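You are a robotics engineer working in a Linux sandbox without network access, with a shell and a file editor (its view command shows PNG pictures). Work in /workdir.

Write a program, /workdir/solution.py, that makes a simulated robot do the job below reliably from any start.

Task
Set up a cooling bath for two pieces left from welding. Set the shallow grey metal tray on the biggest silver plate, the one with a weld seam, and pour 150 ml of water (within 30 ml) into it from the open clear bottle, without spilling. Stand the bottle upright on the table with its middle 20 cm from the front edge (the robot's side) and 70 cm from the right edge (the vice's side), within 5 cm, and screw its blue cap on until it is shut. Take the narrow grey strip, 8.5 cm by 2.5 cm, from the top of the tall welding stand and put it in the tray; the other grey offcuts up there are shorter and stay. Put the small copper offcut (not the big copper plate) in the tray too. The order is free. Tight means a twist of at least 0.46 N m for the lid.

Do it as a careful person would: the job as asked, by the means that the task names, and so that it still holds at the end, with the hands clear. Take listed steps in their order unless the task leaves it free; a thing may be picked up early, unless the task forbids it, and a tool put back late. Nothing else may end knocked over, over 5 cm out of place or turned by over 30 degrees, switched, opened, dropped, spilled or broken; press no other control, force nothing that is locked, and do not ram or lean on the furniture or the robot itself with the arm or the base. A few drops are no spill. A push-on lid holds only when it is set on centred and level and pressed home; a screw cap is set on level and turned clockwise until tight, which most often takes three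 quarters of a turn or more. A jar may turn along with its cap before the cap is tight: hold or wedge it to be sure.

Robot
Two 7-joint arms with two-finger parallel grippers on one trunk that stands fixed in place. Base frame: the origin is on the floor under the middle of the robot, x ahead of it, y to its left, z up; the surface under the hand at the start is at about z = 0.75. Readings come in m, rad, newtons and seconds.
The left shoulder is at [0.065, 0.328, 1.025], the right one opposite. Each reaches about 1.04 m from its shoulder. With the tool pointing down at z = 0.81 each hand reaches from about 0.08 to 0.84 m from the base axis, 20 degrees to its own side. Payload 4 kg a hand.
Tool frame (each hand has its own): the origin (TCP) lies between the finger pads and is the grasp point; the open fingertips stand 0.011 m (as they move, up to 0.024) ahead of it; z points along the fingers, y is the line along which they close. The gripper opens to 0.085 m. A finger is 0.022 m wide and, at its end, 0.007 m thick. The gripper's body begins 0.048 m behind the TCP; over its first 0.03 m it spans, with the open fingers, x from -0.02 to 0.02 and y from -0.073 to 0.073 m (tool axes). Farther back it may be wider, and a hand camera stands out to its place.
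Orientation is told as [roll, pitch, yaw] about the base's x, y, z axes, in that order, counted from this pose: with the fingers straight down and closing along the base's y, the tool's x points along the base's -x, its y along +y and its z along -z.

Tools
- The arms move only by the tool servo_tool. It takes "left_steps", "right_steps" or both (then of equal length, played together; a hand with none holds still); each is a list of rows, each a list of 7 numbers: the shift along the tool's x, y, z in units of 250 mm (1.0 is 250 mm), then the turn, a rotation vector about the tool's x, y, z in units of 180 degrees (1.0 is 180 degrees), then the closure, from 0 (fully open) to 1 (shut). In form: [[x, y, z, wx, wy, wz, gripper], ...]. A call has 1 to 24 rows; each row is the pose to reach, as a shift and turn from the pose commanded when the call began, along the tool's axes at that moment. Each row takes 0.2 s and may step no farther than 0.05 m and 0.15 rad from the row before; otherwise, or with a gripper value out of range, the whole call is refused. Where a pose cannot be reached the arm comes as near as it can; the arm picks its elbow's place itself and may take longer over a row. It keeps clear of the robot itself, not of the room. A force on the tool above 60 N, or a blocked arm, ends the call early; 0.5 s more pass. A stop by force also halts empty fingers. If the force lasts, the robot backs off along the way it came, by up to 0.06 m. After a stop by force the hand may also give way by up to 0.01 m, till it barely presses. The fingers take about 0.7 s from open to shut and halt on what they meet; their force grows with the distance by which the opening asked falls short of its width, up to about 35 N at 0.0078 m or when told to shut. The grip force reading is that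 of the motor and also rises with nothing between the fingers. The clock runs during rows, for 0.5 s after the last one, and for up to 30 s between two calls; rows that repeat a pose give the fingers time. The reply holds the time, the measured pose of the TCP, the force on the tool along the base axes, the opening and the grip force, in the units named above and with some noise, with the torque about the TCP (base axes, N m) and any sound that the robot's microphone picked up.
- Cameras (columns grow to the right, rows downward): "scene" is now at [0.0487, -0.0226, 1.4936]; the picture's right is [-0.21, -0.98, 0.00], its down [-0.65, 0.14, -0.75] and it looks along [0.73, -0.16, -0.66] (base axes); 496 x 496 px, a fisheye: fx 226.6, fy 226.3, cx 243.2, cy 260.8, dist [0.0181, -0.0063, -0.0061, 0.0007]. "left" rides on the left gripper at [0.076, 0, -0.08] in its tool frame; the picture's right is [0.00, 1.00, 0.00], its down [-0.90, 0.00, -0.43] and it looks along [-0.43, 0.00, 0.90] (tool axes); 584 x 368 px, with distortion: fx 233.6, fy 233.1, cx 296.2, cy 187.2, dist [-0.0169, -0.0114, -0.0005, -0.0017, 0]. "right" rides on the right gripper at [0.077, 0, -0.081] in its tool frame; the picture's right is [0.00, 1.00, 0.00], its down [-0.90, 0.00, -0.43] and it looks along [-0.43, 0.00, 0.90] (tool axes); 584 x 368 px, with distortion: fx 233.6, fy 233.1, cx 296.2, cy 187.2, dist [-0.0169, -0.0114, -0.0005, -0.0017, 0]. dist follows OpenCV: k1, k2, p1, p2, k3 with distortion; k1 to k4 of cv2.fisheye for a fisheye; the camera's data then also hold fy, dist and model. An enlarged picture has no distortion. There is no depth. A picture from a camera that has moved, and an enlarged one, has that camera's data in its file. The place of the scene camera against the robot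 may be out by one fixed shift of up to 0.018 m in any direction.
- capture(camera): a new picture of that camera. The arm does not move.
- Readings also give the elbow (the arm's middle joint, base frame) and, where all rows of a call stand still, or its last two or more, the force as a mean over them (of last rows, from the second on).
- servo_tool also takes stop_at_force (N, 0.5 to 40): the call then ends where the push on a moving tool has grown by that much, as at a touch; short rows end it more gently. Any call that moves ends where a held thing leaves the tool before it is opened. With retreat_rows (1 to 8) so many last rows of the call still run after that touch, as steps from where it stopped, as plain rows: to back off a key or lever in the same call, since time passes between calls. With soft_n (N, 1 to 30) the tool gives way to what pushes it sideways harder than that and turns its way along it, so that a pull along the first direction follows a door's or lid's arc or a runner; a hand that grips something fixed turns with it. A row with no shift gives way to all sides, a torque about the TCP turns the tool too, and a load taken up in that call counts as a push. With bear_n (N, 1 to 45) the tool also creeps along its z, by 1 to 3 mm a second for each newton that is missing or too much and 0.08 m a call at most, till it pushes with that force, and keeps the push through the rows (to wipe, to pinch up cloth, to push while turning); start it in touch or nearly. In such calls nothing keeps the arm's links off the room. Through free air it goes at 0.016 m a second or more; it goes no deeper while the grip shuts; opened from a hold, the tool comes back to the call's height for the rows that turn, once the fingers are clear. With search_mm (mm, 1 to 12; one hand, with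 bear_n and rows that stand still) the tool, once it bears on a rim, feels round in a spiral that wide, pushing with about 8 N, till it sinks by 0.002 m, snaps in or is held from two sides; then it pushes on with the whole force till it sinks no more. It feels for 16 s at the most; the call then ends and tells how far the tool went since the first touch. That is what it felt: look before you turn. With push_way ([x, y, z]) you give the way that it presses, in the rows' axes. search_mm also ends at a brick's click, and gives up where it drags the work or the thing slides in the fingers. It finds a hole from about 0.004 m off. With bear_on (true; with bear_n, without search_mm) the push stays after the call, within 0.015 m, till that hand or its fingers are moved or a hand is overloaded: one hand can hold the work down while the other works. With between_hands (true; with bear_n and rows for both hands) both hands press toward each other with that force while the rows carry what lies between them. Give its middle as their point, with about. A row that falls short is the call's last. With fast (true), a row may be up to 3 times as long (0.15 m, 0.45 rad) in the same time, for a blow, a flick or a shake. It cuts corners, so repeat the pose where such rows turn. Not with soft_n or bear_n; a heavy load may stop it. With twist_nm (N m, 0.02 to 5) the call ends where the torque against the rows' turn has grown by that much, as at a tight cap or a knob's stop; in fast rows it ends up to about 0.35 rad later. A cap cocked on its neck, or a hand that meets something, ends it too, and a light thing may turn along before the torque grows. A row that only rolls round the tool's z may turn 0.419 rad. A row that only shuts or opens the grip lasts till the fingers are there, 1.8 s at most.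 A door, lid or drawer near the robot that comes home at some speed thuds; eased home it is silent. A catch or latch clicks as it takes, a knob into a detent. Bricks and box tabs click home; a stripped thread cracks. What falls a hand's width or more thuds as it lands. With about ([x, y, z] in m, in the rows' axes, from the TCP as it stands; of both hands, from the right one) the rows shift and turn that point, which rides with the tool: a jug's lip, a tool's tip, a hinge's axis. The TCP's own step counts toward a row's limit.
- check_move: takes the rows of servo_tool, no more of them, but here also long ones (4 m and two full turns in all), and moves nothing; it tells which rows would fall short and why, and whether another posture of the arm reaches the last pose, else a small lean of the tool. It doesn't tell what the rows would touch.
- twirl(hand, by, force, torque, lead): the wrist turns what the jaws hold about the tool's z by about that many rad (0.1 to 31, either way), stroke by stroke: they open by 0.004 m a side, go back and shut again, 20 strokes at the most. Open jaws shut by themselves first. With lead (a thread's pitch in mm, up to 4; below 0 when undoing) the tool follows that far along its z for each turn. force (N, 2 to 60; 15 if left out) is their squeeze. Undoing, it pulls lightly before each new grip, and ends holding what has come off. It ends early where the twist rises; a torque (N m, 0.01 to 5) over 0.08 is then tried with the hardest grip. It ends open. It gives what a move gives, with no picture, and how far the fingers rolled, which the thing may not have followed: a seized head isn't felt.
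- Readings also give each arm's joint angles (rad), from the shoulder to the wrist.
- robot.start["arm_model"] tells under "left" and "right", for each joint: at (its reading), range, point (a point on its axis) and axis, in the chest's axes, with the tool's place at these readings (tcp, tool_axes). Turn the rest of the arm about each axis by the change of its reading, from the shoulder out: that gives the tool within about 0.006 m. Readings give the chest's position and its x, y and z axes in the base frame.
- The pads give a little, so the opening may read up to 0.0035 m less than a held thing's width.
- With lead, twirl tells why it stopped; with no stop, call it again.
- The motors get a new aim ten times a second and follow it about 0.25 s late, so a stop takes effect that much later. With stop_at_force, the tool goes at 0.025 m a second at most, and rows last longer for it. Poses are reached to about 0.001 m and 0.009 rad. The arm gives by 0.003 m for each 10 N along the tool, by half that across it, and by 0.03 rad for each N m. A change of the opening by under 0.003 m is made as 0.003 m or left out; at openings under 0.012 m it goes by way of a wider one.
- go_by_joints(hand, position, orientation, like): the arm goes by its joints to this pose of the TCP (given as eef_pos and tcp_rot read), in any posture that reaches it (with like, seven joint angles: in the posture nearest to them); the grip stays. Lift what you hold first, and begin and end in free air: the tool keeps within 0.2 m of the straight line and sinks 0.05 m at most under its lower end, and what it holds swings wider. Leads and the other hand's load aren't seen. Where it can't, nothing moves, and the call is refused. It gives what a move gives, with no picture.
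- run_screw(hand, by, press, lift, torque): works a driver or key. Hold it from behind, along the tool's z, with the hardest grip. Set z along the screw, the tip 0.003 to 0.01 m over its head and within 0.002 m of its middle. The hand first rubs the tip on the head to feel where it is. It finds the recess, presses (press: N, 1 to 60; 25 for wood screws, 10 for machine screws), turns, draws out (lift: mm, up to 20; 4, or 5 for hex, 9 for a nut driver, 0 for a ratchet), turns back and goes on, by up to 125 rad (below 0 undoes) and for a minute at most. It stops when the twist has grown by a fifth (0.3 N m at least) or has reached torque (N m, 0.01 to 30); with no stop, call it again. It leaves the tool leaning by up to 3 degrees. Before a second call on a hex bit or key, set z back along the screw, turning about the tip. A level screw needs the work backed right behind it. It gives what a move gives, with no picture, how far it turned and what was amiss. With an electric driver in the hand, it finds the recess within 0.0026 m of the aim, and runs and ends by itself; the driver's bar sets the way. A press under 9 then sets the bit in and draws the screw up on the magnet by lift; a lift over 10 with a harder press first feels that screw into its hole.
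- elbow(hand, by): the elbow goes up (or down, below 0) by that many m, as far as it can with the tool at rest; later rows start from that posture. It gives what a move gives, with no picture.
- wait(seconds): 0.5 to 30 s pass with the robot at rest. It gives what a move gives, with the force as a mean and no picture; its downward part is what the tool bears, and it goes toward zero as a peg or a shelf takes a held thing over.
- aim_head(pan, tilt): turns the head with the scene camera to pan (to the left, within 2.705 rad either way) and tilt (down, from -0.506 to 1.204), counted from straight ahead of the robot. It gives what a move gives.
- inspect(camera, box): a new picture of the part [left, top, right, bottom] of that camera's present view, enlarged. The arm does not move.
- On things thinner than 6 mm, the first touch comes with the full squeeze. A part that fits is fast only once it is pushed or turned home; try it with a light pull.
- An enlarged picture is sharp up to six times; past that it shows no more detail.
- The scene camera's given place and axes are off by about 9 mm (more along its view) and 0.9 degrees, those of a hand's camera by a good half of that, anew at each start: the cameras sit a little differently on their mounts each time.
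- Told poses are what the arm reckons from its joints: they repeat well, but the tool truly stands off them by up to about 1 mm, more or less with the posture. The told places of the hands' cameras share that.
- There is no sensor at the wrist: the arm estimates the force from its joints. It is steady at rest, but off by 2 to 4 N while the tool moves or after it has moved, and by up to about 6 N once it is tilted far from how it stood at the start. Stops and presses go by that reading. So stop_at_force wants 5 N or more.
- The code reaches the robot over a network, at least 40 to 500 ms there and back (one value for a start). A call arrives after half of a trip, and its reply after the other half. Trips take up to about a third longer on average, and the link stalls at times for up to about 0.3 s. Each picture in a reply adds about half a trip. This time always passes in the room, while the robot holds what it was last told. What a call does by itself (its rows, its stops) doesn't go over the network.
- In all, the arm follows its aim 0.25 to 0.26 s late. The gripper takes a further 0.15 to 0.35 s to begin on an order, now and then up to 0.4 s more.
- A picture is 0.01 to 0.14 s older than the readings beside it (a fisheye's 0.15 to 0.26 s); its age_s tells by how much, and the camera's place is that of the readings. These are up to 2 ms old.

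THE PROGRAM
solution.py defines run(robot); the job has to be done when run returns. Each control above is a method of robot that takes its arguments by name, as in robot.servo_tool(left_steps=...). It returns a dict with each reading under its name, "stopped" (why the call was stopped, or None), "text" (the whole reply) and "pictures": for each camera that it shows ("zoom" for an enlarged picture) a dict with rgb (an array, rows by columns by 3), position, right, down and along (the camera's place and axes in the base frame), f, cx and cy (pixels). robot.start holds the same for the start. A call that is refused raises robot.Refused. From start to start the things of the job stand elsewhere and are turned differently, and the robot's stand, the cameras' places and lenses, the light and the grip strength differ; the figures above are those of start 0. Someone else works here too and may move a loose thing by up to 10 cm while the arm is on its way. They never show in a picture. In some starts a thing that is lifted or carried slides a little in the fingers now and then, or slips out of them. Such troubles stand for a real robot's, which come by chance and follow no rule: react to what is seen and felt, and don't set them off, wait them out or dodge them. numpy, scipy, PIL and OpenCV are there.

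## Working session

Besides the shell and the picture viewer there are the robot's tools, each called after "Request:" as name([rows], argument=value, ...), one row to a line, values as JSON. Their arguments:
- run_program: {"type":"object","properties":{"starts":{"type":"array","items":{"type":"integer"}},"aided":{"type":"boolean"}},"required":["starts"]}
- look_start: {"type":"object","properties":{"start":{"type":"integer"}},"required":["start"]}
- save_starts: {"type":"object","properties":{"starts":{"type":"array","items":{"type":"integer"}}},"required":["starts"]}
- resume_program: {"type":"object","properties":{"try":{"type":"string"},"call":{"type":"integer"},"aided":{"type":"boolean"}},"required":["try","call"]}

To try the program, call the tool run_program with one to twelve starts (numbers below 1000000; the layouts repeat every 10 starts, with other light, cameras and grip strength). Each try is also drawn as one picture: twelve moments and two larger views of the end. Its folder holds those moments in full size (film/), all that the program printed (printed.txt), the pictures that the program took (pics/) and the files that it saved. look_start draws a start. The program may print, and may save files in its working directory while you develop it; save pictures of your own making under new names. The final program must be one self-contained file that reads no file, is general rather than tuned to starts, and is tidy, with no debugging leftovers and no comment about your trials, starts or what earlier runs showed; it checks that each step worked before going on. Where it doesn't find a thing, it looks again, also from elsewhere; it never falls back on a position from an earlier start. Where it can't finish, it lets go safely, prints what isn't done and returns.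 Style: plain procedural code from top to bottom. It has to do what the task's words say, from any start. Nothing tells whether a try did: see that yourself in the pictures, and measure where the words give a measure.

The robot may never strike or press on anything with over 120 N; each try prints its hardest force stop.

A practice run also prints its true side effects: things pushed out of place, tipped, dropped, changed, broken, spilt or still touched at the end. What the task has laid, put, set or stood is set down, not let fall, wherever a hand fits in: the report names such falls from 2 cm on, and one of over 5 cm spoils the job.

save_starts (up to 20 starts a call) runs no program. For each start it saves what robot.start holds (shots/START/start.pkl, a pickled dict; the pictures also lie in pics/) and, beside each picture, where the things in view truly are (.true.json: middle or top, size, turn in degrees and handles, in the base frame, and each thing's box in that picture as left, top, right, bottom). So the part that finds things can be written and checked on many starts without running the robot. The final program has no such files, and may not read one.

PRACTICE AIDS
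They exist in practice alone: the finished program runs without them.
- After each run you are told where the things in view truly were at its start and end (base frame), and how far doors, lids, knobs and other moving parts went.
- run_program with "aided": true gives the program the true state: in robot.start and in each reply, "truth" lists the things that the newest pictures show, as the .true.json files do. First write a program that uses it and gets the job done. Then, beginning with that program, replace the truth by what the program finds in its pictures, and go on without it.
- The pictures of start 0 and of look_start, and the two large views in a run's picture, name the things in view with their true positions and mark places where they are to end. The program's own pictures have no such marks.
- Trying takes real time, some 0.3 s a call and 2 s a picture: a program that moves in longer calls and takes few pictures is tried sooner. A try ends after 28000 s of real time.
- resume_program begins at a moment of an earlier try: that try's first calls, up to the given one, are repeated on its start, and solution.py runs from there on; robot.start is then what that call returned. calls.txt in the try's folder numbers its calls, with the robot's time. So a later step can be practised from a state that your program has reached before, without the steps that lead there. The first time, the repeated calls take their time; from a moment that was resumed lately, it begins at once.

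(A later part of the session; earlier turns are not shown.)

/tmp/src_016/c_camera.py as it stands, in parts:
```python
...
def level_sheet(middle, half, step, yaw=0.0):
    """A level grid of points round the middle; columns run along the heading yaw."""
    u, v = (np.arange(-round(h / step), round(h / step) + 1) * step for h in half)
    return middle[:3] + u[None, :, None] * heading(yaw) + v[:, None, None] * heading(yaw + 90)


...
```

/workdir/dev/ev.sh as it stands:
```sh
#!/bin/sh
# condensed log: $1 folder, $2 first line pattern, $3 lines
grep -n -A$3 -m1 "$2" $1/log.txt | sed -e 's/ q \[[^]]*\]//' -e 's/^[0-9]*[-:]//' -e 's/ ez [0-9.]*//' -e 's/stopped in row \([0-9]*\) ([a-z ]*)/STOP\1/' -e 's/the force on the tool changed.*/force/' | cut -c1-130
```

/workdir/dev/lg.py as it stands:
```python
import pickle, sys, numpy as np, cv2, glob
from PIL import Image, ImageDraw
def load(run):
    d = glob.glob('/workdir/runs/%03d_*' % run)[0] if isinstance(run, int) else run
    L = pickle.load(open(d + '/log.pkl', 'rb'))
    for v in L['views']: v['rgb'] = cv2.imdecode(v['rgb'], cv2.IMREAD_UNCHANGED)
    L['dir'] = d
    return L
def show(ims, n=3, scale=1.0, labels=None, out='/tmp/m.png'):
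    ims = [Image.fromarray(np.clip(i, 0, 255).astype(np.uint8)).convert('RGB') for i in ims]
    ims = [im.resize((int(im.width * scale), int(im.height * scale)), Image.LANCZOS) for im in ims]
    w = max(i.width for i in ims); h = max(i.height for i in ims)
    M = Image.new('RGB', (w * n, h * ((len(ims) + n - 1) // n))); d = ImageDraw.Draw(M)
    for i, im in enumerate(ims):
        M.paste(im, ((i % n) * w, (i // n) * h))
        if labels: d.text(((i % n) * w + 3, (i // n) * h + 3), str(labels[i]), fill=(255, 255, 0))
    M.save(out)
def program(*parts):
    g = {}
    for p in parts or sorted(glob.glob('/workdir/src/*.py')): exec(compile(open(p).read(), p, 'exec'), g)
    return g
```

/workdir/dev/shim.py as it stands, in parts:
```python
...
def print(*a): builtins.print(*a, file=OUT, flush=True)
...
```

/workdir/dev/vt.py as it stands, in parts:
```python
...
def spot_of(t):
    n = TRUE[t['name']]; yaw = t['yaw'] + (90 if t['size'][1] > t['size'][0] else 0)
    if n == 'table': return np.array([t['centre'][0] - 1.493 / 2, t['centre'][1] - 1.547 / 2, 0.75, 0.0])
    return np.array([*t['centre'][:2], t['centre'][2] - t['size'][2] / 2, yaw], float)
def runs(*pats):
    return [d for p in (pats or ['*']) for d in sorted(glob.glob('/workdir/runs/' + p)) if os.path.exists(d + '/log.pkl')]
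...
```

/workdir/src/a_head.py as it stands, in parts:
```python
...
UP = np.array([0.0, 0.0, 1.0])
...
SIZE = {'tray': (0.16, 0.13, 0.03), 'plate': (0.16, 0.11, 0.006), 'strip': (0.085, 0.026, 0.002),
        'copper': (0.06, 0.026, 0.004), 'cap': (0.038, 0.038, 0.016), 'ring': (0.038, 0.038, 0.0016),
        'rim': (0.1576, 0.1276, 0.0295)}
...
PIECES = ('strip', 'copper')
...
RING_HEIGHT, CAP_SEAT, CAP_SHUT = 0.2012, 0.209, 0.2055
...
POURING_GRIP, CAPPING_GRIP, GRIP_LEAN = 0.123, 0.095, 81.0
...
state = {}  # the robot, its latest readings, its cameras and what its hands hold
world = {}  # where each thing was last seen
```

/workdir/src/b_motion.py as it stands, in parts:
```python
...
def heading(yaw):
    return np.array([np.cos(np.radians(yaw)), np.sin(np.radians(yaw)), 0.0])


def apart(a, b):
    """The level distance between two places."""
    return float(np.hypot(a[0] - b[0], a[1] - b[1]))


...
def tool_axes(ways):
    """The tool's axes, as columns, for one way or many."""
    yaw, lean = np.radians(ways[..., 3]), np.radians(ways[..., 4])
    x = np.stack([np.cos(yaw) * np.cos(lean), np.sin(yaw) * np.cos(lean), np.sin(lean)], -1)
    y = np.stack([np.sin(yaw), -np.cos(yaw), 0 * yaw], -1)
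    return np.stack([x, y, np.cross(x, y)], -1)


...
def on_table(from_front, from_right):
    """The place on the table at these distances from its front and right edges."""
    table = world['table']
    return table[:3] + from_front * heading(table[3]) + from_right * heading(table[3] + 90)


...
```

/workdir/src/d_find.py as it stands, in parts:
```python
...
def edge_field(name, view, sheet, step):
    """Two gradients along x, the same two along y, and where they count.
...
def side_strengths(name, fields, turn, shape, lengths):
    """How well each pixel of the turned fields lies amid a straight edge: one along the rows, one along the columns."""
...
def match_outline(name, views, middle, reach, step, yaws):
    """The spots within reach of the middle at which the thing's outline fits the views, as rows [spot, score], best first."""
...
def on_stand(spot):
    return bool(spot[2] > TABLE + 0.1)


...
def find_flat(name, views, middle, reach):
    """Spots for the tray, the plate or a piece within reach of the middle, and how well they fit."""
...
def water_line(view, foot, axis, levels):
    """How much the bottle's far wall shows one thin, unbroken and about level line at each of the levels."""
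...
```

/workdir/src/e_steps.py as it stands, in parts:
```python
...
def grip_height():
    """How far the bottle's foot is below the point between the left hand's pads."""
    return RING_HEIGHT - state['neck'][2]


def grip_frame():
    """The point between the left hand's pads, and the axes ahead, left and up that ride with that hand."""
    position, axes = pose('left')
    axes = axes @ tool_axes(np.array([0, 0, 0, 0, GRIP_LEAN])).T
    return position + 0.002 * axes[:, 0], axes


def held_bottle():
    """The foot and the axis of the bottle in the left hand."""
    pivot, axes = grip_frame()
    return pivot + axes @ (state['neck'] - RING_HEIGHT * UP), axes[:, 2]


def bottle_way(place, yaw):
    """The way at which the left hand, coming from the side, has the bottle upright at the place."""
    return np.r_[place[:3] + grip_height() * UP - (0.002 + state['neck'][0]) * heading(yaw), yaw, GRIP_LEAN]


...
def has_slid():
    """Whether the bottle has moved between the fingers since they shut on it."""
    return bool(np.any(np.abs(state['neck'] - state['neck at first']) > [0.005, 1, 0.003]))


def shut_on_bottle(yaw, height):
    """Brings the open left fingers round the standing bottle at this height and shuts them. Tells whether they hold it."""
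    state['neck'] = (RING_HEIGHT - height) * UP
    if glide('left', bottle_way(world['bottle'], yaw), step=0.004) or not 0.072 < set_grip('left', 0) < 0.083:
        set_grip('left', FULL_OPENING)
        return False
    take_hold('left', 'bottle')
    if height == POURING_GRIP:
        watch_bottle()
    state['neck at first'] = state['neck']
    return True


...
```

```bash
cd /workdir && cat > dev/vlevel.py <<'E'
import sys,re; sys.path.insert(0,'/workdir/dev')
from vt import *
levels=np.arange(0.03,0.128,0.0004)
for d in runs(*sys.argv[1:]):
    L=load(d); W={w['view']:w for w in L['water']}; first=None; out=[]
    for l in open(d+'/log.txt'):
        if l.startswith(('>> grip_anew','>> take_bottle')): first=None; out.append('\n  G')
        m=re.match(r'\s+neck \[(.*?)\]',l)
        if m:
            neck=np.array([float(x) for x in m[1].split()])/1000
            if first is None: first=neck
        m=re.match(r'\s+line (\d+) (\S+)',l)
        if m:
            w=W[int(m[1])]; v=L['views'][w['view']]; state['mount fix']={'left':w['fix']}
            p,a=v['tool']['left']; a=a@tool_axes(np.array([0,0,0,0,GRIP_LEAN])).T
            ring=w['foot']+RING_HEIGHT*w['axis']
            ax=np.array([neck[0]-first[0],0,neck[2]]); ax=a@ax/np.linalg.norm(ax)
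            r=water_line(v,ring-RING_HEIGHT*ax,ax,levels)
            out.append('%.1f/%.1f(%.0f)'%(float(m[2])*1000,levels[r.argmax()]*1000,(neck[0]-first[0])*1000))
        if l.startswith('>> tip_bottle [60'): out.append('| POUR |')
    print(d[14:],' '.join(out))
E
OMP_NUM_THREADS=1 python dev/vlevel.py '020_start1[0-5]' '019_start4[129]' 020_start19
```

```text
020_start10 
  G 78.4/78.8(0) 83.2/76.8(-3) 84.0/76.4(-4) | POUR | 62.8/51.2(-4) 62.4/52.4(-4) 63.6/53.6(-4) | POUR | 60.8/30.0(-8) 60.4/31.6(-8) 57.6/30.0(-8) 
  G 43.6/44.4(0) 44.4/45.6(0) 43.2/43.6(0) 
  G
020_start11 
  G 96.8/96.4(-0) 97.6/98.0(0) 98.0/98.0(0) | POUR | 74.8/75.2(0) 75.6/75.6(0) 77.2/77.2(0) | POUR | 64.0/64.8(0) 64.8/64.0(-0) 66.8/67.2(0) 
  G
020_start12 
  G 92.8/92.8(-0) 93.6/92.8(-1) 93.2/92.8(-0) | POUR | 70.4/66.8(-2) 71.2/65.6(-3) 71.2/66.0(-2) | POUR | 64.4/59.2(-2) 64.4/59.2(-2) 64.0/58.8(-2) 
  G
020_start13 
  G 108.0/109.6(2) 107.6/109.2(2) 107.2/108.8(1) | POUR | 90.0/91.6(1) 89.2/90.8(1) 88.8/91.2(2) | POUR | 74.8/78.0(2) 75.2/76.4(1) 74.4/76.8(1) 
  G
020_start14 
  G 86.0/86.4(0) 87.2/88.4(1) 88.4/89.2(0) | POUR | 71.6/59.2(-5) 72.8/59.6(-5) 74.4/60.8(-5) 
  G 73.6/62.4(-4) 75.6/62.0(-5) 76.8/64.0(-5) 
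  G 66.4/66.8(0) 67.2/66.8(-0) 67.6/69.2(1) | POUR | 51.2/51.6(0) 52.8/53.2(0) 53.6/55.2(1) 
  G
020_start15 
  G 84.8/84.8(0) 85.2/85.2(0) 85.6/85.6(0) | POUR | 64.8/66.0(0) 66.0/67.2(0) 66.4/66.0(-0) | POUR | 56.0/51.2(-2) 56.0/52.8(-1) 56.4/51.2(-2) 
  G
019_start41 
  G 91.6/91.6(-0) 91.6/91.6(0) 92.8/92.8(0) | POUR | 68.4/68.4(0) 69.6/68.8(-0) 70.0/70.0(0) | POUR | 63.2/50.8(-5) 64.4/52.4(-4) 64.8/53.6(-4) 
  G
019_start42 
  G 108.8/116.4(10) 109.6/117.6(10) 109.2/117.6(11) 
  G 109.6/107.6(-1) 110.0/108.0(-2) 110.4/108.0(-2) 
  G 109.2/109.6(0) 109.6/109.6(-0) 110.4/110.4(0) | POUR | 
  G 108.8/108.8(-0) 109.2/109.6(0) 110.0/110.0(0) | POUR | 88.8/88.4(-0) 88.8/89.6(0) 90.0/90.0(0) | POUR | 78.0/78.4(0) 82.4/76.4(-3) 83.2/77.2(-3) 
  G 78.4/78.4(0) 79.2/79.6(0) 80.4/81.2(0) 
  G
019_start49 
  G 94.0/94.0(0) 94.4/94.4(0) 95.2/95.2(0) | POUR | 71.2/71.6(0) 71.6/72.0(0) 72.0/73.6(0) | POUR | 62.0/63.2(0) 63.6/62.0(-1) 64.0/62.4(-1) 
  G
020_start19 
  G 
  G 79.2/78.0(-0) 79.2/79.2(-0) 79.2/78.4(-0) | POUR | 53.6/53.6(-0) 54.8/54.0(-0) 54.0/52.8(-0) | POUR | 49.2/48.8(-0) 49.2/48.0(-0) 48.0/46.4(-0) 
  G
```

```bash
cd /workdir && python - <<'E'
s=open('dev/vlevel.py').read()
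s=s.replace("""ax=np.array([neck[0]-first[0],0,neck[2]]); ax=a@ax/np.linalg.norm(ax)
            r=water_line(v,ring-RING_HEIGHT*ax,ax,levels)""","""r=water_line(v,w['foot']-a[:,0]*(neck[0]-first[0]),w['axis'],levels)""")
open('dev/vlevel.py','w').write(s)
E
OMP_NUM_THREADS=1 python dev/vlevel.py '020_start1[0-9]' '019_start4[129]'
```

```text
020_start10 
  G 78.4/78.8(0) 83.2/79.6(-3) 84.0/79.6(-4) | POUR | 62.8/57.2(-4) 62.4/57.6(-4) 63.6/59.2(-4) | POUR | 60.8/48.8(-8) 60.4/49.6(-8) 57.6/46.0(-8) 
  G 43.6/44.0(0) 44.4/44.8(0) 43.2/44.0(0) 
  G
020_start11 
  G 96.8/96.0(-0) 97.6/98.0(0) 98.0/98.0(0) | POUR | 74.8/75.2(0) 75.6/75.2(0) 77.2/77.2(0) | POUR | 64.0/64.4(0) 64.8/64.4(-0) 66.8/66.8(0) 
  G
020_start12 
  G 92.8/92.8(-0) 93.6/92.8(-1) 93.2/93.6(-0) | POUR | 70.4/68.4(-2) 71.2/68.0(-3) 71.2/68.4(-2) | POUR | 64.4/61.6(-2) 64.4/61.6(-2) 64.0/61.6(-2) 
  G
020_start13 
  G 108.0/109.2(2) 107.6/108.8(2) 107.2/108.4(1) | POUR | 90.0/91.2(1) 89.2/90.4(1) 88.8/90.4(2) | POUR | 74.8/76.8(2) 75.2/76.0(1) 74.4/75.6(1) 
  G
020_start14 
  G 86.0/86.4(0) 87.2/88.0(1) 88.4/89.2(0) | POUR | 71.6/65.6(-5) 72.8/66.4(-5) 74.4/68.0(-5) 
  G 73.6/68.0(-4) 75.6/69.6(-5) 76.8/70.8(-5) 
  G 66.4/66.4(0) 67.2/66.8(-0) 67.6/68.4(1) | POUR | 51.2/51.6(0) 52.8/53.2(0) 53.6/54.4(1) 
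  G
020_start15 
  G 84.8/84.8(0) 85.2/84.8(0) 85.6/85.6(0) | POUR | 64.8/65.6(0) 66.0/66.8(0) 66.4/66.4(-0) | POUR | 56.0/53.6(-2) 56.0/54.8(-1) 56.4/54.0(-2) 
  G
020_start16 
  G 107.2/107.6(-0) 107.6/108.0(0) 108.0/108.4(0) | POUR | 89.6/89.2(-0) 89.2/89.2(0) 90.0/90.8(1) | POUR | 74.8/74.8(-0) 75.6/75.6(0) 75.6/76.4(1) 
  G
020_start17 
  G 76.0/76.0(0) 77.6/77.6(0) 79.2/79.2(0) | POUR | 55.2/55.2(0) 57.2/57.2(0) 58.8/58.8(0) | POUR | 44.0/44.0(0) 45.6/45.6(0) 44.8/44.8(0) 
  G
020_start18 
  G 86.8/86.4(-0) 86.8/85.6(-1) 86.4/86.0(-0) | POUR | 66.8/66.4(-0) 67.2/66.0(-1) 66.4/65.2(-1) | POUR | 54.4/53.6(-1) 54.4/52.8(-1) 52.8/52.0(-1) 
  G
020_start19 
  G 
  G 79.2/78.4(-0) 79.2/79.2(-0) 79.2/78.8(-0) | POUR | 53.6/53.6(-0) 54.8/54.4(-0) 54.0/53.6(-0) | POUR | 49.2/48.8(-0) 49.2/48.8(-0) 48.0/47.2(-0) 
  G
019_start41 
  G 91.6/91.6(-0) 91.6/91.6(0) 92.8/92.8(0) | POUR | 68.4/68.4(0) 69.6/69.2(-0) 70.0/70.0(0) | POUR | 63.2/56.4(-5) 64.4/58.0(-4) 64.8/59.2(-4) 
  G
019_start42 
  G 108.8/117.2(10) 109.6/117.6(10) 109.2/117.6(11) 
  G 109.6/108.0(-1) 110.0/108.4(-2) 110.4/108.8(-2) 
  G 109.2/109.2(0) 109.6/109.6(-0) 110.4/110.4(0) | POUR | 
  G 108.8/108.8(-0) 109.2/109.6(0) 110.0/110.0(0) | POUR | 88.8/88.8(-0) 88.8/89.2(0) 90.0/90.0(0) | POUR | 78.0/78.4(0) 82.4/78.8(-3) 83.2/80.4(-3) 
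  G 78.4/78.4(0) 79.2/79.6(0) 80.4/80.8(0) 
  G
019_start49 
  G 94.0/94.0(0) 94.4/94.4(0) 95.2/95.2(0) | POUR | 71.2/71.2(0) 71.6/72.0(0) 72.0/73.2(0) | POUR | 62.0/62.8(0) 63.6/62.8(-1) 64.0/63.2(-1) 
  G
```

```bash
cd /workdir && python - <<'E'
s=open('src/e_steps.py').read()
s=s.replace('''    """The foot and the axis of the bottle in the left hand."""
    pivot, axes = grip_frame()
    return pivot + axes @ (state['neck'] - RING_HEIGHT * UP), axes[:, 2]
''','''    """The foot and the axis of the bottle in the left hand. Its body stays between the pads when its neck swings."""
    pivot, axes = grip_frame()
    return pivot + axes @ np.r_[state['neck at first'][0], state['neck'][1], -grip_height()], axes[:, 2]
''')
s=s.replace("(0.002 + state['neck'][0]) * heading(yaw)","(0.002 + state['neck at first'][0]) * heading(yaw)")
assert s.count("    state['neck'] = (RING_HEIGHT - height) * UP\n")==2
s=s.replace("    state['neck'] = (RING_HEIGHT - height) * UP\n","    state['neck'] = state['neck at first'] = (RING_HEIGHT - height) * UP\n")
s=s.replace("> [0.005, 1, 0.003]","> [0.004, 1, 0.003]")
open('src/e_steps.py','w').write(s)
E
sh dev/ev.sh runs/020_start13 ">> fetch_piece" 75
```

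```text
>> fetch_piece ['strip']
>> search ['strip']
>> search_stand []
27 88.6 servo l 7 [0.5055, 0.3111, 1.2846] [ 0.1 42.3] w 0.085 Fz 2.8  
29 90.6 servo l 3 [0.5141, 0.1988, 1.2857] [19.9 38. ] w 0.085 Fz 1.5  
   find#5 strip [('l', 13), ('l', 14)] [0.6212, 0.2471, 1.16, 0.0] err mm [-0.8  0.1 -0. ] yaw 0.0 cpu 0.7
   find#6 bottle [('s', 15)] [0.4072, -0.1523, 0.75, 0.0] err mm [-0.8  0.7  0. ] yaw 0.0 cpu 0.0
   find#7 tray [('s', 16)] [0.2819, 0.2179, 0.75, 15.0] err mm [-2.1  3.9  0. ] yaw 0.0 cpu 0.3
33 94.8 servo l 1 [0.5152, 0.1991, 1.2853] [20.1 38. ] w 0.0335 Fz 1.7  
34 96.5 servo l 4 [0.5848, 0.2469, 1.2618] [-0.2 19.8] w 0.0335 Fz 0.7  
   find#8 strip [('l', 17), ('l', 18)] [0.6207, 0.2466, 1.16, 0.0] err mm [-1.3 -0.4 -0. ] yaw 0.0 cpu 0.7
37 98.9 servo l 2 [0.6053, 0.2464, 1.2219] [-0.1 19.8] w 0.0335 Fz 0.4  
38 101.0 servo l 7 [0.605, 0.2466, 1.1917] [ 0.3 20.1] w 0.0335 Fz 1.5  
>> touch_down ['left']
39 103.1 servo l 10 [0.6041, 0.2467, 1.186] [ 0.3 20.5] w 0.0335 Fz 2.1 STOP7: force
<< touch_down -0.0007
40 104.0 servo l 1 [0.6042, 0.2466, 1.186] [ 0.2 20. ] w 0.0335 Fz 2.0  
41 105.4 servo l 1 [0.6039, 0.2466, 1.1876] [ 0.2 20.1] w 0.025 Fz 3.2  
>> lay_in_tray ['left', 'strip']
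   truth 106.2 strip [0.624, 0.231, 1.161] -78.0 0
42 106.2 servo l 8 [0.6041, 0.2462, 1.1919] [ 0.2 20. ] w 0.0 Fz 0.8 STOP2: the held thing left the tool; the commanded p 
<< lay_in_tray False
>> find_dropped ['left', 'strip']
43 107.7 servo l 1 [0.6042, 0.2464, 1.192] [ 0.2 19.9] w 0.0378 Fz 0.2  
>> search ['strip']
44 109.0 servo l 3 [0.6042, 0.2469, 1.2309] [ 0.3 19.9] w 0.0378 Fz 0.3  
45 112.2 servo l 9 [0.3601, 0.3999, 1.1405] [-0.1  0.3] w 0.0378 Fz 1.1  
>> search_stand []
46 114.8 servo l 6 [0.5059, 0.3103, 1.2837] [ 0.2 41.8] w 0.0378 Fz 0.2  
48 116.9 servo l 3 [0.5151, 0.1991, 1.2864] [19.7 38.1] w 0.0378 Fz 1.4  
   find#9 strip [('l', 19), ('l', 20)] [0.6225, 0.2315, 1.16, 12.0] err mm [-1.5  0.5 -0. ] yaw 0.0 cpu 0.8
   find#10 bottle [('s', 21)] [0.4072, -0.1523, 0.75, 0.0] err mm [-0.8  0.7  0. ] yaw 0.0 cpu 0.1
   find#11 tray [('s', 22)] [0.2819, 0.2179, 0.75, 15.0] err mm [-2.1  3.9  0. ] yaw 0.0 cpu 0.4
52 121.1 servo l 1 [0.5155, 0.1981, 1.2853] [20.1 38. ] w 0.0339 Fz 1.3  
53 122.4 servo l 3 [0.5868, 0.2236, 1.2622] [11.6 20. ] w 0.0339 Fz 1.4  
   find#12 strip [('l', 23), ('l', 24)] None  cpu 0.8
>> search ['strip']
56 126.2 servo l 8 [0.3591, 0.4002, 1.1403] [0. 0.] w 0.0339 Fz 0.6  
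>> search_stand []
57 128.3 servo l 7 [0.5057, 0.3092, 1.2852] [ 0.2 41.7] w 0.0339 Fz 1.4  
59 130.7 servo l 3 [0.5159, 0.1997, 1.2856] [19.7 38.4] w 0.0339 Fz 2.8  
   find#13 strip [('l', 25), ('l', 26)] [0.6221, 0.2309, 1.16, 12.0] err mm [-1.9 -0.1 -0. ] yaw 0.0 cpu 0.7
   find#14 bottle [('s', 27)] [0.4072, -0.1523, 0.75, 0.0] err mm [-0.8  0.7  0. ] yaw 0.0 cpu 0.0
   find#15 tray [('s', 28)] [0.2819, 0.2179, 0.75, 15.0] err mm [-2.1  3.9  0. ] yaw 0.0 cpu 0.3
63 133.5 servo l 1 [0.5157, 0.1999, 1.2851] [19.7 38.3] w 0.0339 Fz 2.5  
64 134.8 servo l 3 [0.5858, 0.2236, 1.2611] [12.2 19.5] w 0.0339 Fz 2.1  
   find#16 strip [('l', 29), ('l', 30)] None  cpu 0.8
>> search ['strip']
67 138.6 servo l 8 [0.3609, 0.4, 1.1388] [0.  0.4] w 0.0339 Fz 0.7  
>> unfold ['left']
68 140.6 servo l 6 [0.3307, 0.3305, 1.2804] [0.1 0.4] w 0.0339 Fz 1.7  
69 145.7 go_by l 0 [0.3305, 0.3297, 1.2798] [-0.  -0.2] w 0.0339 Fz 1.2  
70 147.2 servo l 4 [0.3591, 0.4, 1.1399] [-0.  -0.3] w 0.0339 Fz 1.7  
>> search_stand []
71 149.3 servo l 7 [0.5055, 0.3083, 1.2866] [-0.1 42.3] w 0.0339 Fz 0.7  
73 151.6 servo l 3 [0.5151, 0.2002, 1.2842] [20.2 38.3] w 0.0339 Fz 1.0  
   find#17 strip [('l', 31), ('l', 32)] [0.622, 0.2314, 1.16, 12.0] err mm [-2.   0.4 -0. ] yaw 0.0 cpu 0.7
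   find#18 bottle [('s', 33)] [0.4072, -0.1523, 0.75, 0.0] err mm [-0.8  0.7  0. ] yaw 0.0 cpu 0.1
   find#19 tray [('s', 34)] [0.2819, 0.2179, 0.75, 15.0] err mm [-2.1  3.9  0. ] yaw 0.0 cpu 0.4
77 154.6 servo l 1 [0.5153, 0.2005, 1.2837] [20.  38.3] w 0.0339 Fz 0.9  
78 155.9 servo l 3 [0.5861, 0.2238, 1.2626] [12.2 19.6] w 0.0339 Fz 1.4  
   find#20 strip [('l', 35), ('l', 36)] None  cpu 1.0
>> search ['strip']
81 159.8 servo l 8 [0.3607, 0.4004, 1.1383] [-0.   0.4] w 0.0339 Fz 2.0  
>> unfold ['left']
82 161.9 servo l 6 [0.3304, 0.3298, 1.2803] [0.1 0.3] w 0.0339 Fz 2.0  
83 167.0 go_by l 0 [0.3301, 0.3302, 1.2794] [ 0.2 -0.1] w 0.0339 Fz 0.5  
84 168.5 servo l 4 [0.3595, 0.3994, 1.1399] [-0.2 -0.2] w 0.0339 Fz 1.2  
>> search_stand []
85 170.6 servo l 7 [0.5059, 0.3087, 1.286] [ 0.1 42.1] w 0.0339 Fz 0.6  
87 173.0 servo l 3 [0.5149, 0.1992, 1.2853] [20.2 38.4] w 0.0339 Fz 1.7  
   find#21 strip [('l', 37), ('l', 38)] [0.622, 0.2314, 1.16, 12.0] err mm [-2.   0.4 -0. ] yaw 0.0 cpu 0.9
   find#22 bottle [('s', 39)] [0.4072, -0.1523, 0.75, 0.0] err mm [-0.8  0.7  0. ] yaw 0.0 cpu 0.0
   find#23 tray [('s', 40)] [0.2819, 0.2179, 0.75, 15.0] err mm [-2.1  3.9  0. ] yaw 0.0 cpu 0.3
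91 176.0 servo l 1 [0.5149, 0.1998, 1.2848] [20.1 38.3] w 0.0339 Fz 1.3  
92 177.4 servo l 3 [0.5868, 0.2236, 1.2619] [11.6 19.8] w 0.0339 Fz 1.3  
```

```bash
cd /workdir && cat dev/lg.py; cat > /tmp/s13.py <<'E'
import sys; sys.path.insert(0,'/workdir/dev')
from vt import *
L=load('/workdir/runs/020_start13')
ims=[L['views'][i]['rgb'] for i in (17,18,19,20,23,24)]
print([i.shape for i in ims])
ims=[cv2.resize(i,(584,368)) for i in ims]
m=np.vstack([np.hstack(ims[i:i+2]) for i in (0,2,4)])
from PIL import Image; Image.fromarray(m).save('/tmp/m.png')
E
python /tmp/s13.py
```

```text
import pickle, sys, numpy as np, cv2, glob
from PIL import Image, ImageDraw
def load(run):
    d = glob.glob('/workdir/runs/%03d_*' % run)[0] if isinstance(run, int) else run
    L = pickle.load(open(d + '/log.pkl', 'rb'))
    for v in L['views']: v['rgb'] = cv2.imdecode(v['rgb'], cv2.IMREAD_UNCHANGED)
    L['dir'] = d
    return L
def show(ims, n=3, scale=1.0, labels=None, out='/tmp/m.png'):
    ims = [Image.fromarray(np.clip(i, 0, 255).astype(np.uint8)).convert('RGB') for i in ims]
    ims = [im.resize((int(im.width * scale), int(im.height * scale)), Image.LANCZOS) for im in ims]
    w = max(i.width for i in ims); h = max(i.height for i in ims)
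    M = Image.new('RGB', (w * n, h * ((len(ims) + n - 1) // n))); d = ImageDraw.Draw(M)
    for i, im in enumerate(ims):
        M.paste(im, ((i % n) * w, (i // n) * h))
        if labels: d.text(((i % n) * w + 3, (i // n) * h + 3), str(labels[i]), fill=(255, 255, 0))
    M.save(out)
def program(*parts):
    g = {}
    for p in parts or sorted(glob.glob('/workdir/src/*.py')): exec(compile(open(p).read(), p, 'exec'), g)
    return g
[(368, 584, 3), (372, 584, 3), (372, 584, 3), (372, 584, 3), (368, 584, 3), (372, 584, 3)]
```

View /tmp/m.png

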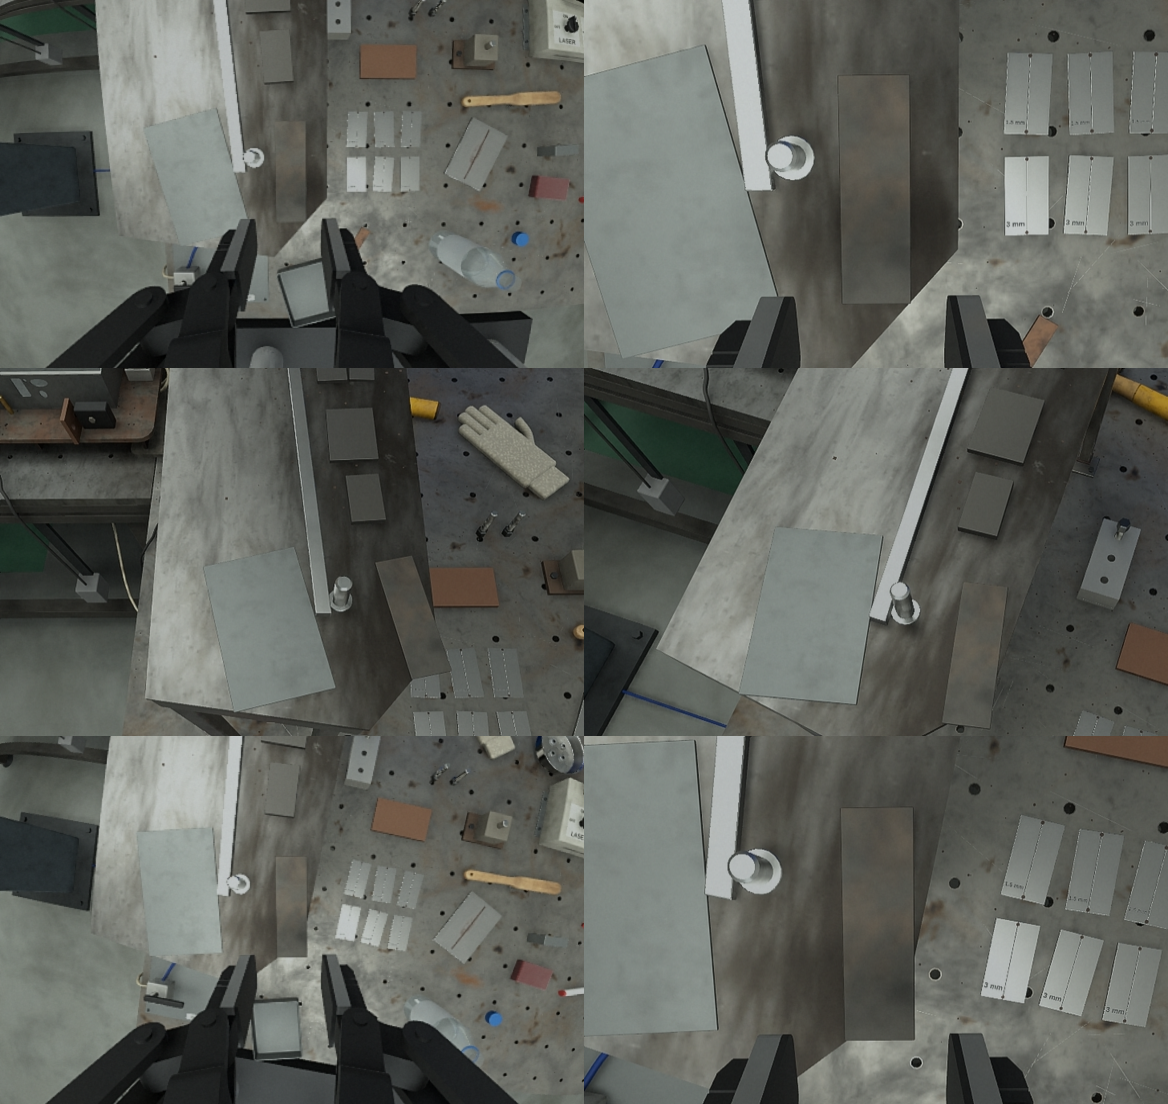

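```bash
cd /workdir && cat > dev/vconfirm.py <<'E'
import sys; sys.path.insert(0,'/workdir/dev')
from vt import *
rng=np.random.default_rng(0)
for d in runs(*sys.argv[1:]):
    L=load(d); state['first views']=L['views'][:13]; out=[]
    for k,f in enumerate(L['finds']):
        n=f['name']
        if n not in PIECES or f['near'] is None or len(out)>7: continue
        world.clear(); world.update(f['world']); state['mount fix']=f['fix']
        views=[L['views'][i] for i in f['views']]; t=views[-1]['truth'].get(n)
        if not t: continue
        s=spot_of(t)
        sc=lambda s: match_outline(n,views,s,(0.0045,0.0045),0.0005,s[3]+np.linspace(-4,4,9))[0][4]
        others=[sc(s+np.r_[rng.uniform(.02,.06)*heading(rng.uniform(0,360)),rng.uniform(-30,30)]) for _ in range(5)]
        out.append('%s%s %.2f(%.2f,%.2f)'%(n[0],'S' if on_stand(s) else 'T' if s[2]>.7515 else 't',sc(s),np.median(others),max(others)))
    print(d.split('/')[-1],' '.join(out),flush=True)
E
export OMP_NUM_THREADS=1; python dev/vconfirm.py '019*' > /tmp/a.txt & python dev/vconfirm.py '020*' > /tmp/b.txt; wait; cat /tmp/a.txt /tmp/b.txt
```

```text
019_start40 sS 0.76(0.00,0.23) sS 0.73(0.24,0.30) sT 0.85(0.22,0.43) ct 0.90(0.00,0.20) cT 0.93(0.24,0.33)
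019_start41 sS 0.79(0.21,0.32) sS 0.78(0.00,0.24) sT 0.91(0.21,0.30) ct 0.92(0.23,0.28) cT 0.91(0.24,0.31)
019_start42 sS 0.78(0.00,0.21) sS 0.76(0.00,0.24) sT 0.93(0.25,0.33) ct 0.92(0.24,0.33) ct 0.78(0.28,0.36) ct 0.90(0.27,0.39) ct 0.91(0.00,0.00) cT 0.94(0.21,0.23)
019_start43 sS 0.81(0.22,0.25) sS 0.82(0.25,0.36) sT 0.93(0.00,0.30) ct 0.89(0.21,0.23) cT 0.93(0.25,0.27)
019_start44 sS 0.80(0.21,0.26) sS 0.68(0.00,0.29) sT 0.88(0.00,0.21) ct 0.91(0.00,0.25) cT 0.93(0.00,0.26)
019_start45 sS 0.80(0.22,0.38) sS 0.81(0.22,0.26) sT 0.90(0.00,0.28) ct 0.87(0.25,0.33) cT 0.93(0.00,0.24)
019_start46 sS 0.81(0.00,0.20) sS 0.77(0.27,0.37) sT 0.92(0.00,0.30) ct 0.91(0.21,0.25) cT 0.93(0.24,0.37)
019_start47 sS 0.84(0.00,0.25) sS 0.69(0.00,0.24) sT 0.86(0.30,0.35) ct 0.79(0.21,0.25) ct 0.83(0.25,0.30) ct 0.93(0.00,0.26) cT 0.94(0.25,0.29)
019_start48 sS 0.81(0.00,0.24) sS 0.80(0.25,0.41) sT 0.89(0.20,0.31) ct 0.90(0.23,0.33) cT 0.94(0.28,0.45)
019_start49 sS 0.81(0.00,0.23) sS 0.81(0.21,0.24) sT 0.88(0.00,0.40) ct 0.92(0.00,0.26) cT 0.94(0.22,0.24)
020_start10 sS 0.80(0.00,0.26) sS 0.76(0.23,0.26) sT 0.91(0.21,0.33) ct 0.93(0.00,0.22) cT 0.94(0.00,0.37)
020_start11 sS 0.80(0.21,0.30) sS 0.76(0.00,0.23) sT 0.90(0.22,0.32) ct 0.91(0.25,0.27) cT 0.92(0.23,0.33)
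020_start12 sS 0.79(0.20,0.25) sS 0.77(0.22,0.26) sT 0.93(0.00,0.33) ct 0.92(0.23,0.26) ct 0.92(0.00,0.22) ct 0.91(0.00,0.24) cT 0.93(0.20,0.22)
020_start13 sS 0.78(0.00,0.22) sS 0.74(0.21,0.23) sS 0.74(0.00,0.25) sS 0.71(0.24,0.36) sS 0.73(0.21,0.23) sS 0.71(0.00,0.25) sS 0.73(0.00,0.28) sS 0.63(0.21,0.24)
020_start14 sS 0.74(0.00,0.29) sS 0.75(0.21,0.29) sT 0.85(0.22,0.35) ct 0.92(0.23,0.25) cT 0.92(0.00,0.24)
020_start15 sS 0.80(0.00,0.26) sS 0.77(0.00,0.22) sT 0.89(0.00,0.29) ct 0.85(0.00,0.30) cT 0.93(0.22,0.36)
020_start16 sS 0.77(0.23,0.28) sS 0.77(0.26,0.28) sT 0.92(0.00,0.54) ct 0.90(0.20,0.29) cT 0.93(0.26,0.38)
020_start17 sS 0.80(0.00,0.22) sS 0.78(0.24,0.27) sT 0.90(0.00,0.00) ct 0.76(0.00,0.25) cT 0.93(0.23,0.31)
020_start18 sS 0.79(0.00,0.27) sS 0.75(0.24,0.37) sT 0.88(0.00,0.31) ct 0.90(0.23,0.32) cT 0.94(0.29,0.41)
020_start19 sS 0.78(0.00,0.26) sS 0.77(0.00,0.22) sS 0.78(0.00,0.26) sS 0.78(0.22,0.25) sT 0.83(0.00,0.00) ct 0.92(0.22,0.28) cT 0.87(0.00,0.26)
```

```bash
cd /workdir && cat > dev/vstand.py <<'E'
import sys; sys.path.insert(0,'/workdir/dev')
from vt import *
def sides(name,views,spot,step=0.0005):
    length,width,height=SIZE[name]
    sheet=level_sheet(spot[:3]+height*UP,np.array([length,width])/2+0.004,step,spot[3])
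    fields=[f for f in (edge_field(name,v,sheet,step) for v in views) if f[...,4].mean()>.1]
    sh=sheet.shape[:2]; lengths=[int(0.45*s/step)*2+1 for s in (length,width)]
    S=side_strengths(name,fields,np.c_[np.eye(2),np.zeros(2)],sh,lengths)
    r,c=sh[0]//2,sh[1]//2; a,b=round(width/2/step),round(length/2/step)
    return np.array([S[0][r-a,c],S[0][r+a,c],S[1][r,c-b],S[1][r,c+b]])
for d in runs(*sys.argv[1:]):
    L=load(d); state['first views']=L['views'][:13]; cnt=0
    for k,f in enumerate(L['finds']):
        n=f['name']
        if n!='strip' or f['near'] is None or not on_stand(f['near']) or cnt>5: continue
        cnt+=1
        world.clear(); world.update(f['world']); state['mount fix']=f['fix']
        views=[L['views'][i] for i in f['views']]; s=spot_of(views[-1]['truth'][n])
        o=sorted(find_flat(n,views,f['near'],(.125,.125)),key=lambda o:-o[1])
        print(d[-11:],k,' '.join('%s%.2f%s%s'%('T' if apart(p,s)<.006 else 'r',fit,np.round(sides(n,views,p)*100).astype(int).tolist(),'' if apart(p,s)<.006 else '@%d,%d,%d'%(*(p[:2]-on_table(0,0)[:2])*1000,p[3])) for p,fit in o[:3]).replace(', ',','),flush=True)
E
export OMP_NUM_THREADS=1; python dev/vstand.py '019*' > /tmp/a.txt & python dev/vstand.py '020*' > /tmp/b.txt; wait; cat /tmp/a.txt /tmp/b.txt
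```

```text
019_start40 5 T0.76[91,57,94,69] r0.54[77,43,25,53]@441,1197,0 r0.50[71,23,28,48]@348,1256,105
019_start40 8 T0.74[88,59,76,74] r0.56[43,52,42,63]@338,1267,88 r0.56[36,58,46,85]@317,1157,169
019_start41 5 T0.79[84,68,94,75] r0.58[58,19,76,86]@589,1211,4 r0.53[79,38,27,50]@445,1198,0
019_start41 8 T0.78[84,64,79,88] r0.59[50,42,61,69]@342,1262,85 r0.52[50,29,78,36]@422,1131,91
019_start42 5 T0.79[95,58,93,70] r0.57[78,15,61,91]@587,1206,3 r0.56[79,47,26,55]@445,1193,0
019_start42 8 T0.74[89,61,62,88] r0.58[28,32,68,89]@331,1151,172 r0.55[65,82,51,24]@425,1149,0
019_start43 5 T0.80[95,59,95,75] r0.55[77,49,23,60]@449,1197,0 r0.53[66,27,37,60]@586,1373,7
019_start43 8 T0.78[91,65,84,86] r0.57[20,89,45,67]@384,1222,12 r0.56[61,70,16,55]@427,1154,-2
019_start44 5 T0.79[92,74,96,73] r0.58[79,17,60,86]@588,1206,0 r0.56[78,53,26,57]@447,1194,0
019_start44 8 T0.72[75,65,69,71] r0.55[45,22,62,90]@422,1121,90 r0.53[42,19,72,88]@462,1121,90
019_start45 5 T0.81[95,70,86,83] r0.58[79,16,65,90]@587,1206,1 r0.56[76,50,26,58]@447,1194,0
019_start45 8 T0.80[90,75,82,82] r0.56[55,23,52,96]@419,1121,90 r0.55[43,38,64,64]@333,1150,172
019_start46 5 T0.80[95,70,96,75] r0.57[79,16,58,87]@585,1207,0 r0.56[79,49,23,59]@444,1195,0
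019_start46 8 T0.77[87,60,81,84] r0.67[50,60,72,64]@341,1261,84 r0.54[44,26,87,49]@421,1126,91
019_start47 5 T0.80[93,69,95,76] r0.55[78,42,26,57]@450,1194,0 r0.52[80,12,61,88]@591,1206,1
019_start47 8 T0.71[80,52,73,74] r0.57[34,61,40,91]@453,1120,0 r0.52[31,62,38,51]@428,1120,0
019_start48 5 T0.78[83,70,96,69] r0.58[71,18,62,89]@588,1210,3 r0.54[78,44,25,61]@446,1197,0
019_start48 8 T0.79[92,63,83,86] r0.60[60,58,63,64]@341,1262,84 r0.56[51,24,85,51]@419,1128,90
019_start49 5 T0.79[95,69,83,80] r0.57[81,17,59,86]@586,1206,1 r0.56[77,51,29,49]@445,1194,0
019_start49 8 T0.78[94,66,79,85] r0.59[48,54,74,35]@343,1260,84 r0.57[28,30,89,83]@419,1093,96
020_start10 5 T0.78[95,58,95,70] r0.58[80,16,63,91]@586,1206,1 r0.56[80,49,26,58]@445,1194,0
020_start10 8 T0.76[83,67,78,75] r0.62[67,70,51,69]@341,1257,84 r0.52[47,35,37,48]@426,1121,-4
020_start11 5 T0.79[95,71,95,66] r0.55[71,17,49,91]@587,1208,3 r0.54[76,51,19,58]@447,1194,0
020_start11 8 T0.77[76,76,74,80] r0.55[63,47,30,76]@343,1271,84 r0.52[41,27,72,50]@418,1127,91
020_start12 5 T0.78[93,73,92,70] r0.55[77,16,56,84]@590,1207,0 r0.55[75,45,24,57]@449,1196,0
020_start12 8 T0.78[87,64,76,82] r0.61[47,70,68,56]@345,1262,86 r0.55[49,24,49,86]@424,1124,90
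020_start13 5 T0.79[96,58,94,72] r0.60[73,23,82,69]@590,1207,4 r0.56[80,54,28,48]@445,1194,0
020_start13 8 T0.74[87,56,71,81] r0.59[55,54,62,68]@342,1256,85 r0.53[51,26,85,34]@421,1129,90
020_start13 9 T0.71[53,95,74,79] r0.58[80,16,60,89]@588,1207,3 r0.52[41,71,30,54]@379,1218,13
020_start13 12 T0.68[59,84,89,79] r0.57[32,31,90,85]@338,1166,11 r0.55[41,20,63,65]@430,1127,-2
020_start13 13 T0.71[52,94,80,76] r0.57[76,16,54,90]@587,1207,3 r0.51[34,73,30,54]@379,1217,13
020_start13 16 T0.66[43,90,90,76] r0.53[31,22,56,66]@429,1127,-2 r0.52[47,36,43,43]@429,1111,-4
020_start14 5 T0.75[94,55,93,64] r0.59[74,20,59,89]@584,1209,0 r0.55[75,44,27,52]@443,1197,0
020_start14 8 T0.75[91,56,86,71] r0.55[48,27,72,56]@415,1126,91 r0.51[46,19,50,83]@454,1124,90
020_start15 5 T0.78[95,66,95,68] r0.59[80,18,60,88]@587,1207,0 r0.56[79,49,26,56]@445,1195,0
020_start15 8 T0.75[78,71,75,80] r0.57[48,19,85,94]@421,1122,90 r0.55[44,21,83,92]@460,1122,90
020_start16 5 T0.78[90,68,92,70] r0.58[81,18,63,90]@588,1207,2 r0.54[76,42,22,61]@449,1195,0
020_start16 8 T0.77[92,56,87,76] r0.58[53,26,83,60]@417,1126,90 r0.52[57,25,44,94]@417,1104,90
020_start17 5 T0.77[96,66,90,72] r0.59[82,16,72,88]@591,1206,1 r0.57[77,51,26,61]@449,1195,0
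020_start17 8 T0.77[89,68,85,79] r0.52[53,27,51,33]@418,1139,0 r0.50[20,60,34,51]@416,1098,-1
020_start18 5 T0.78[93,67,93,69] r0.58[81,18,62,85]@587,1205,2 r0.56[69,50,27,61]@446,1194,2
020_start18 8 T0.77[86,67,75,74] r0.68[57,68,65,61]@342,1260,82 r0.56[50,26,83,56]@422,1125,91
020_start19 5 T0.78[95,56,95,69] r0.56[79,45,26,58]@449,1196,0 r0.51[27,46,58,68]@507,1205,2
020_start19 8 T0.75[84,67,84,81] r0.52[49,41,35,40]@432,1125,-4 r0.52[17,68,38,55]@433,1100,0
020_start19 9 T0.77[95,59,95,68] r0.59[73,20,61,92]@589,1208,0 r0.53[75,41,21,59]@449,1197,0
020_start19 12 T0.78[83,70,71,87] r0.62[51,48,38,71]@346,1265,84 r0.52[48,41,35,36]@432,1126,-4
```

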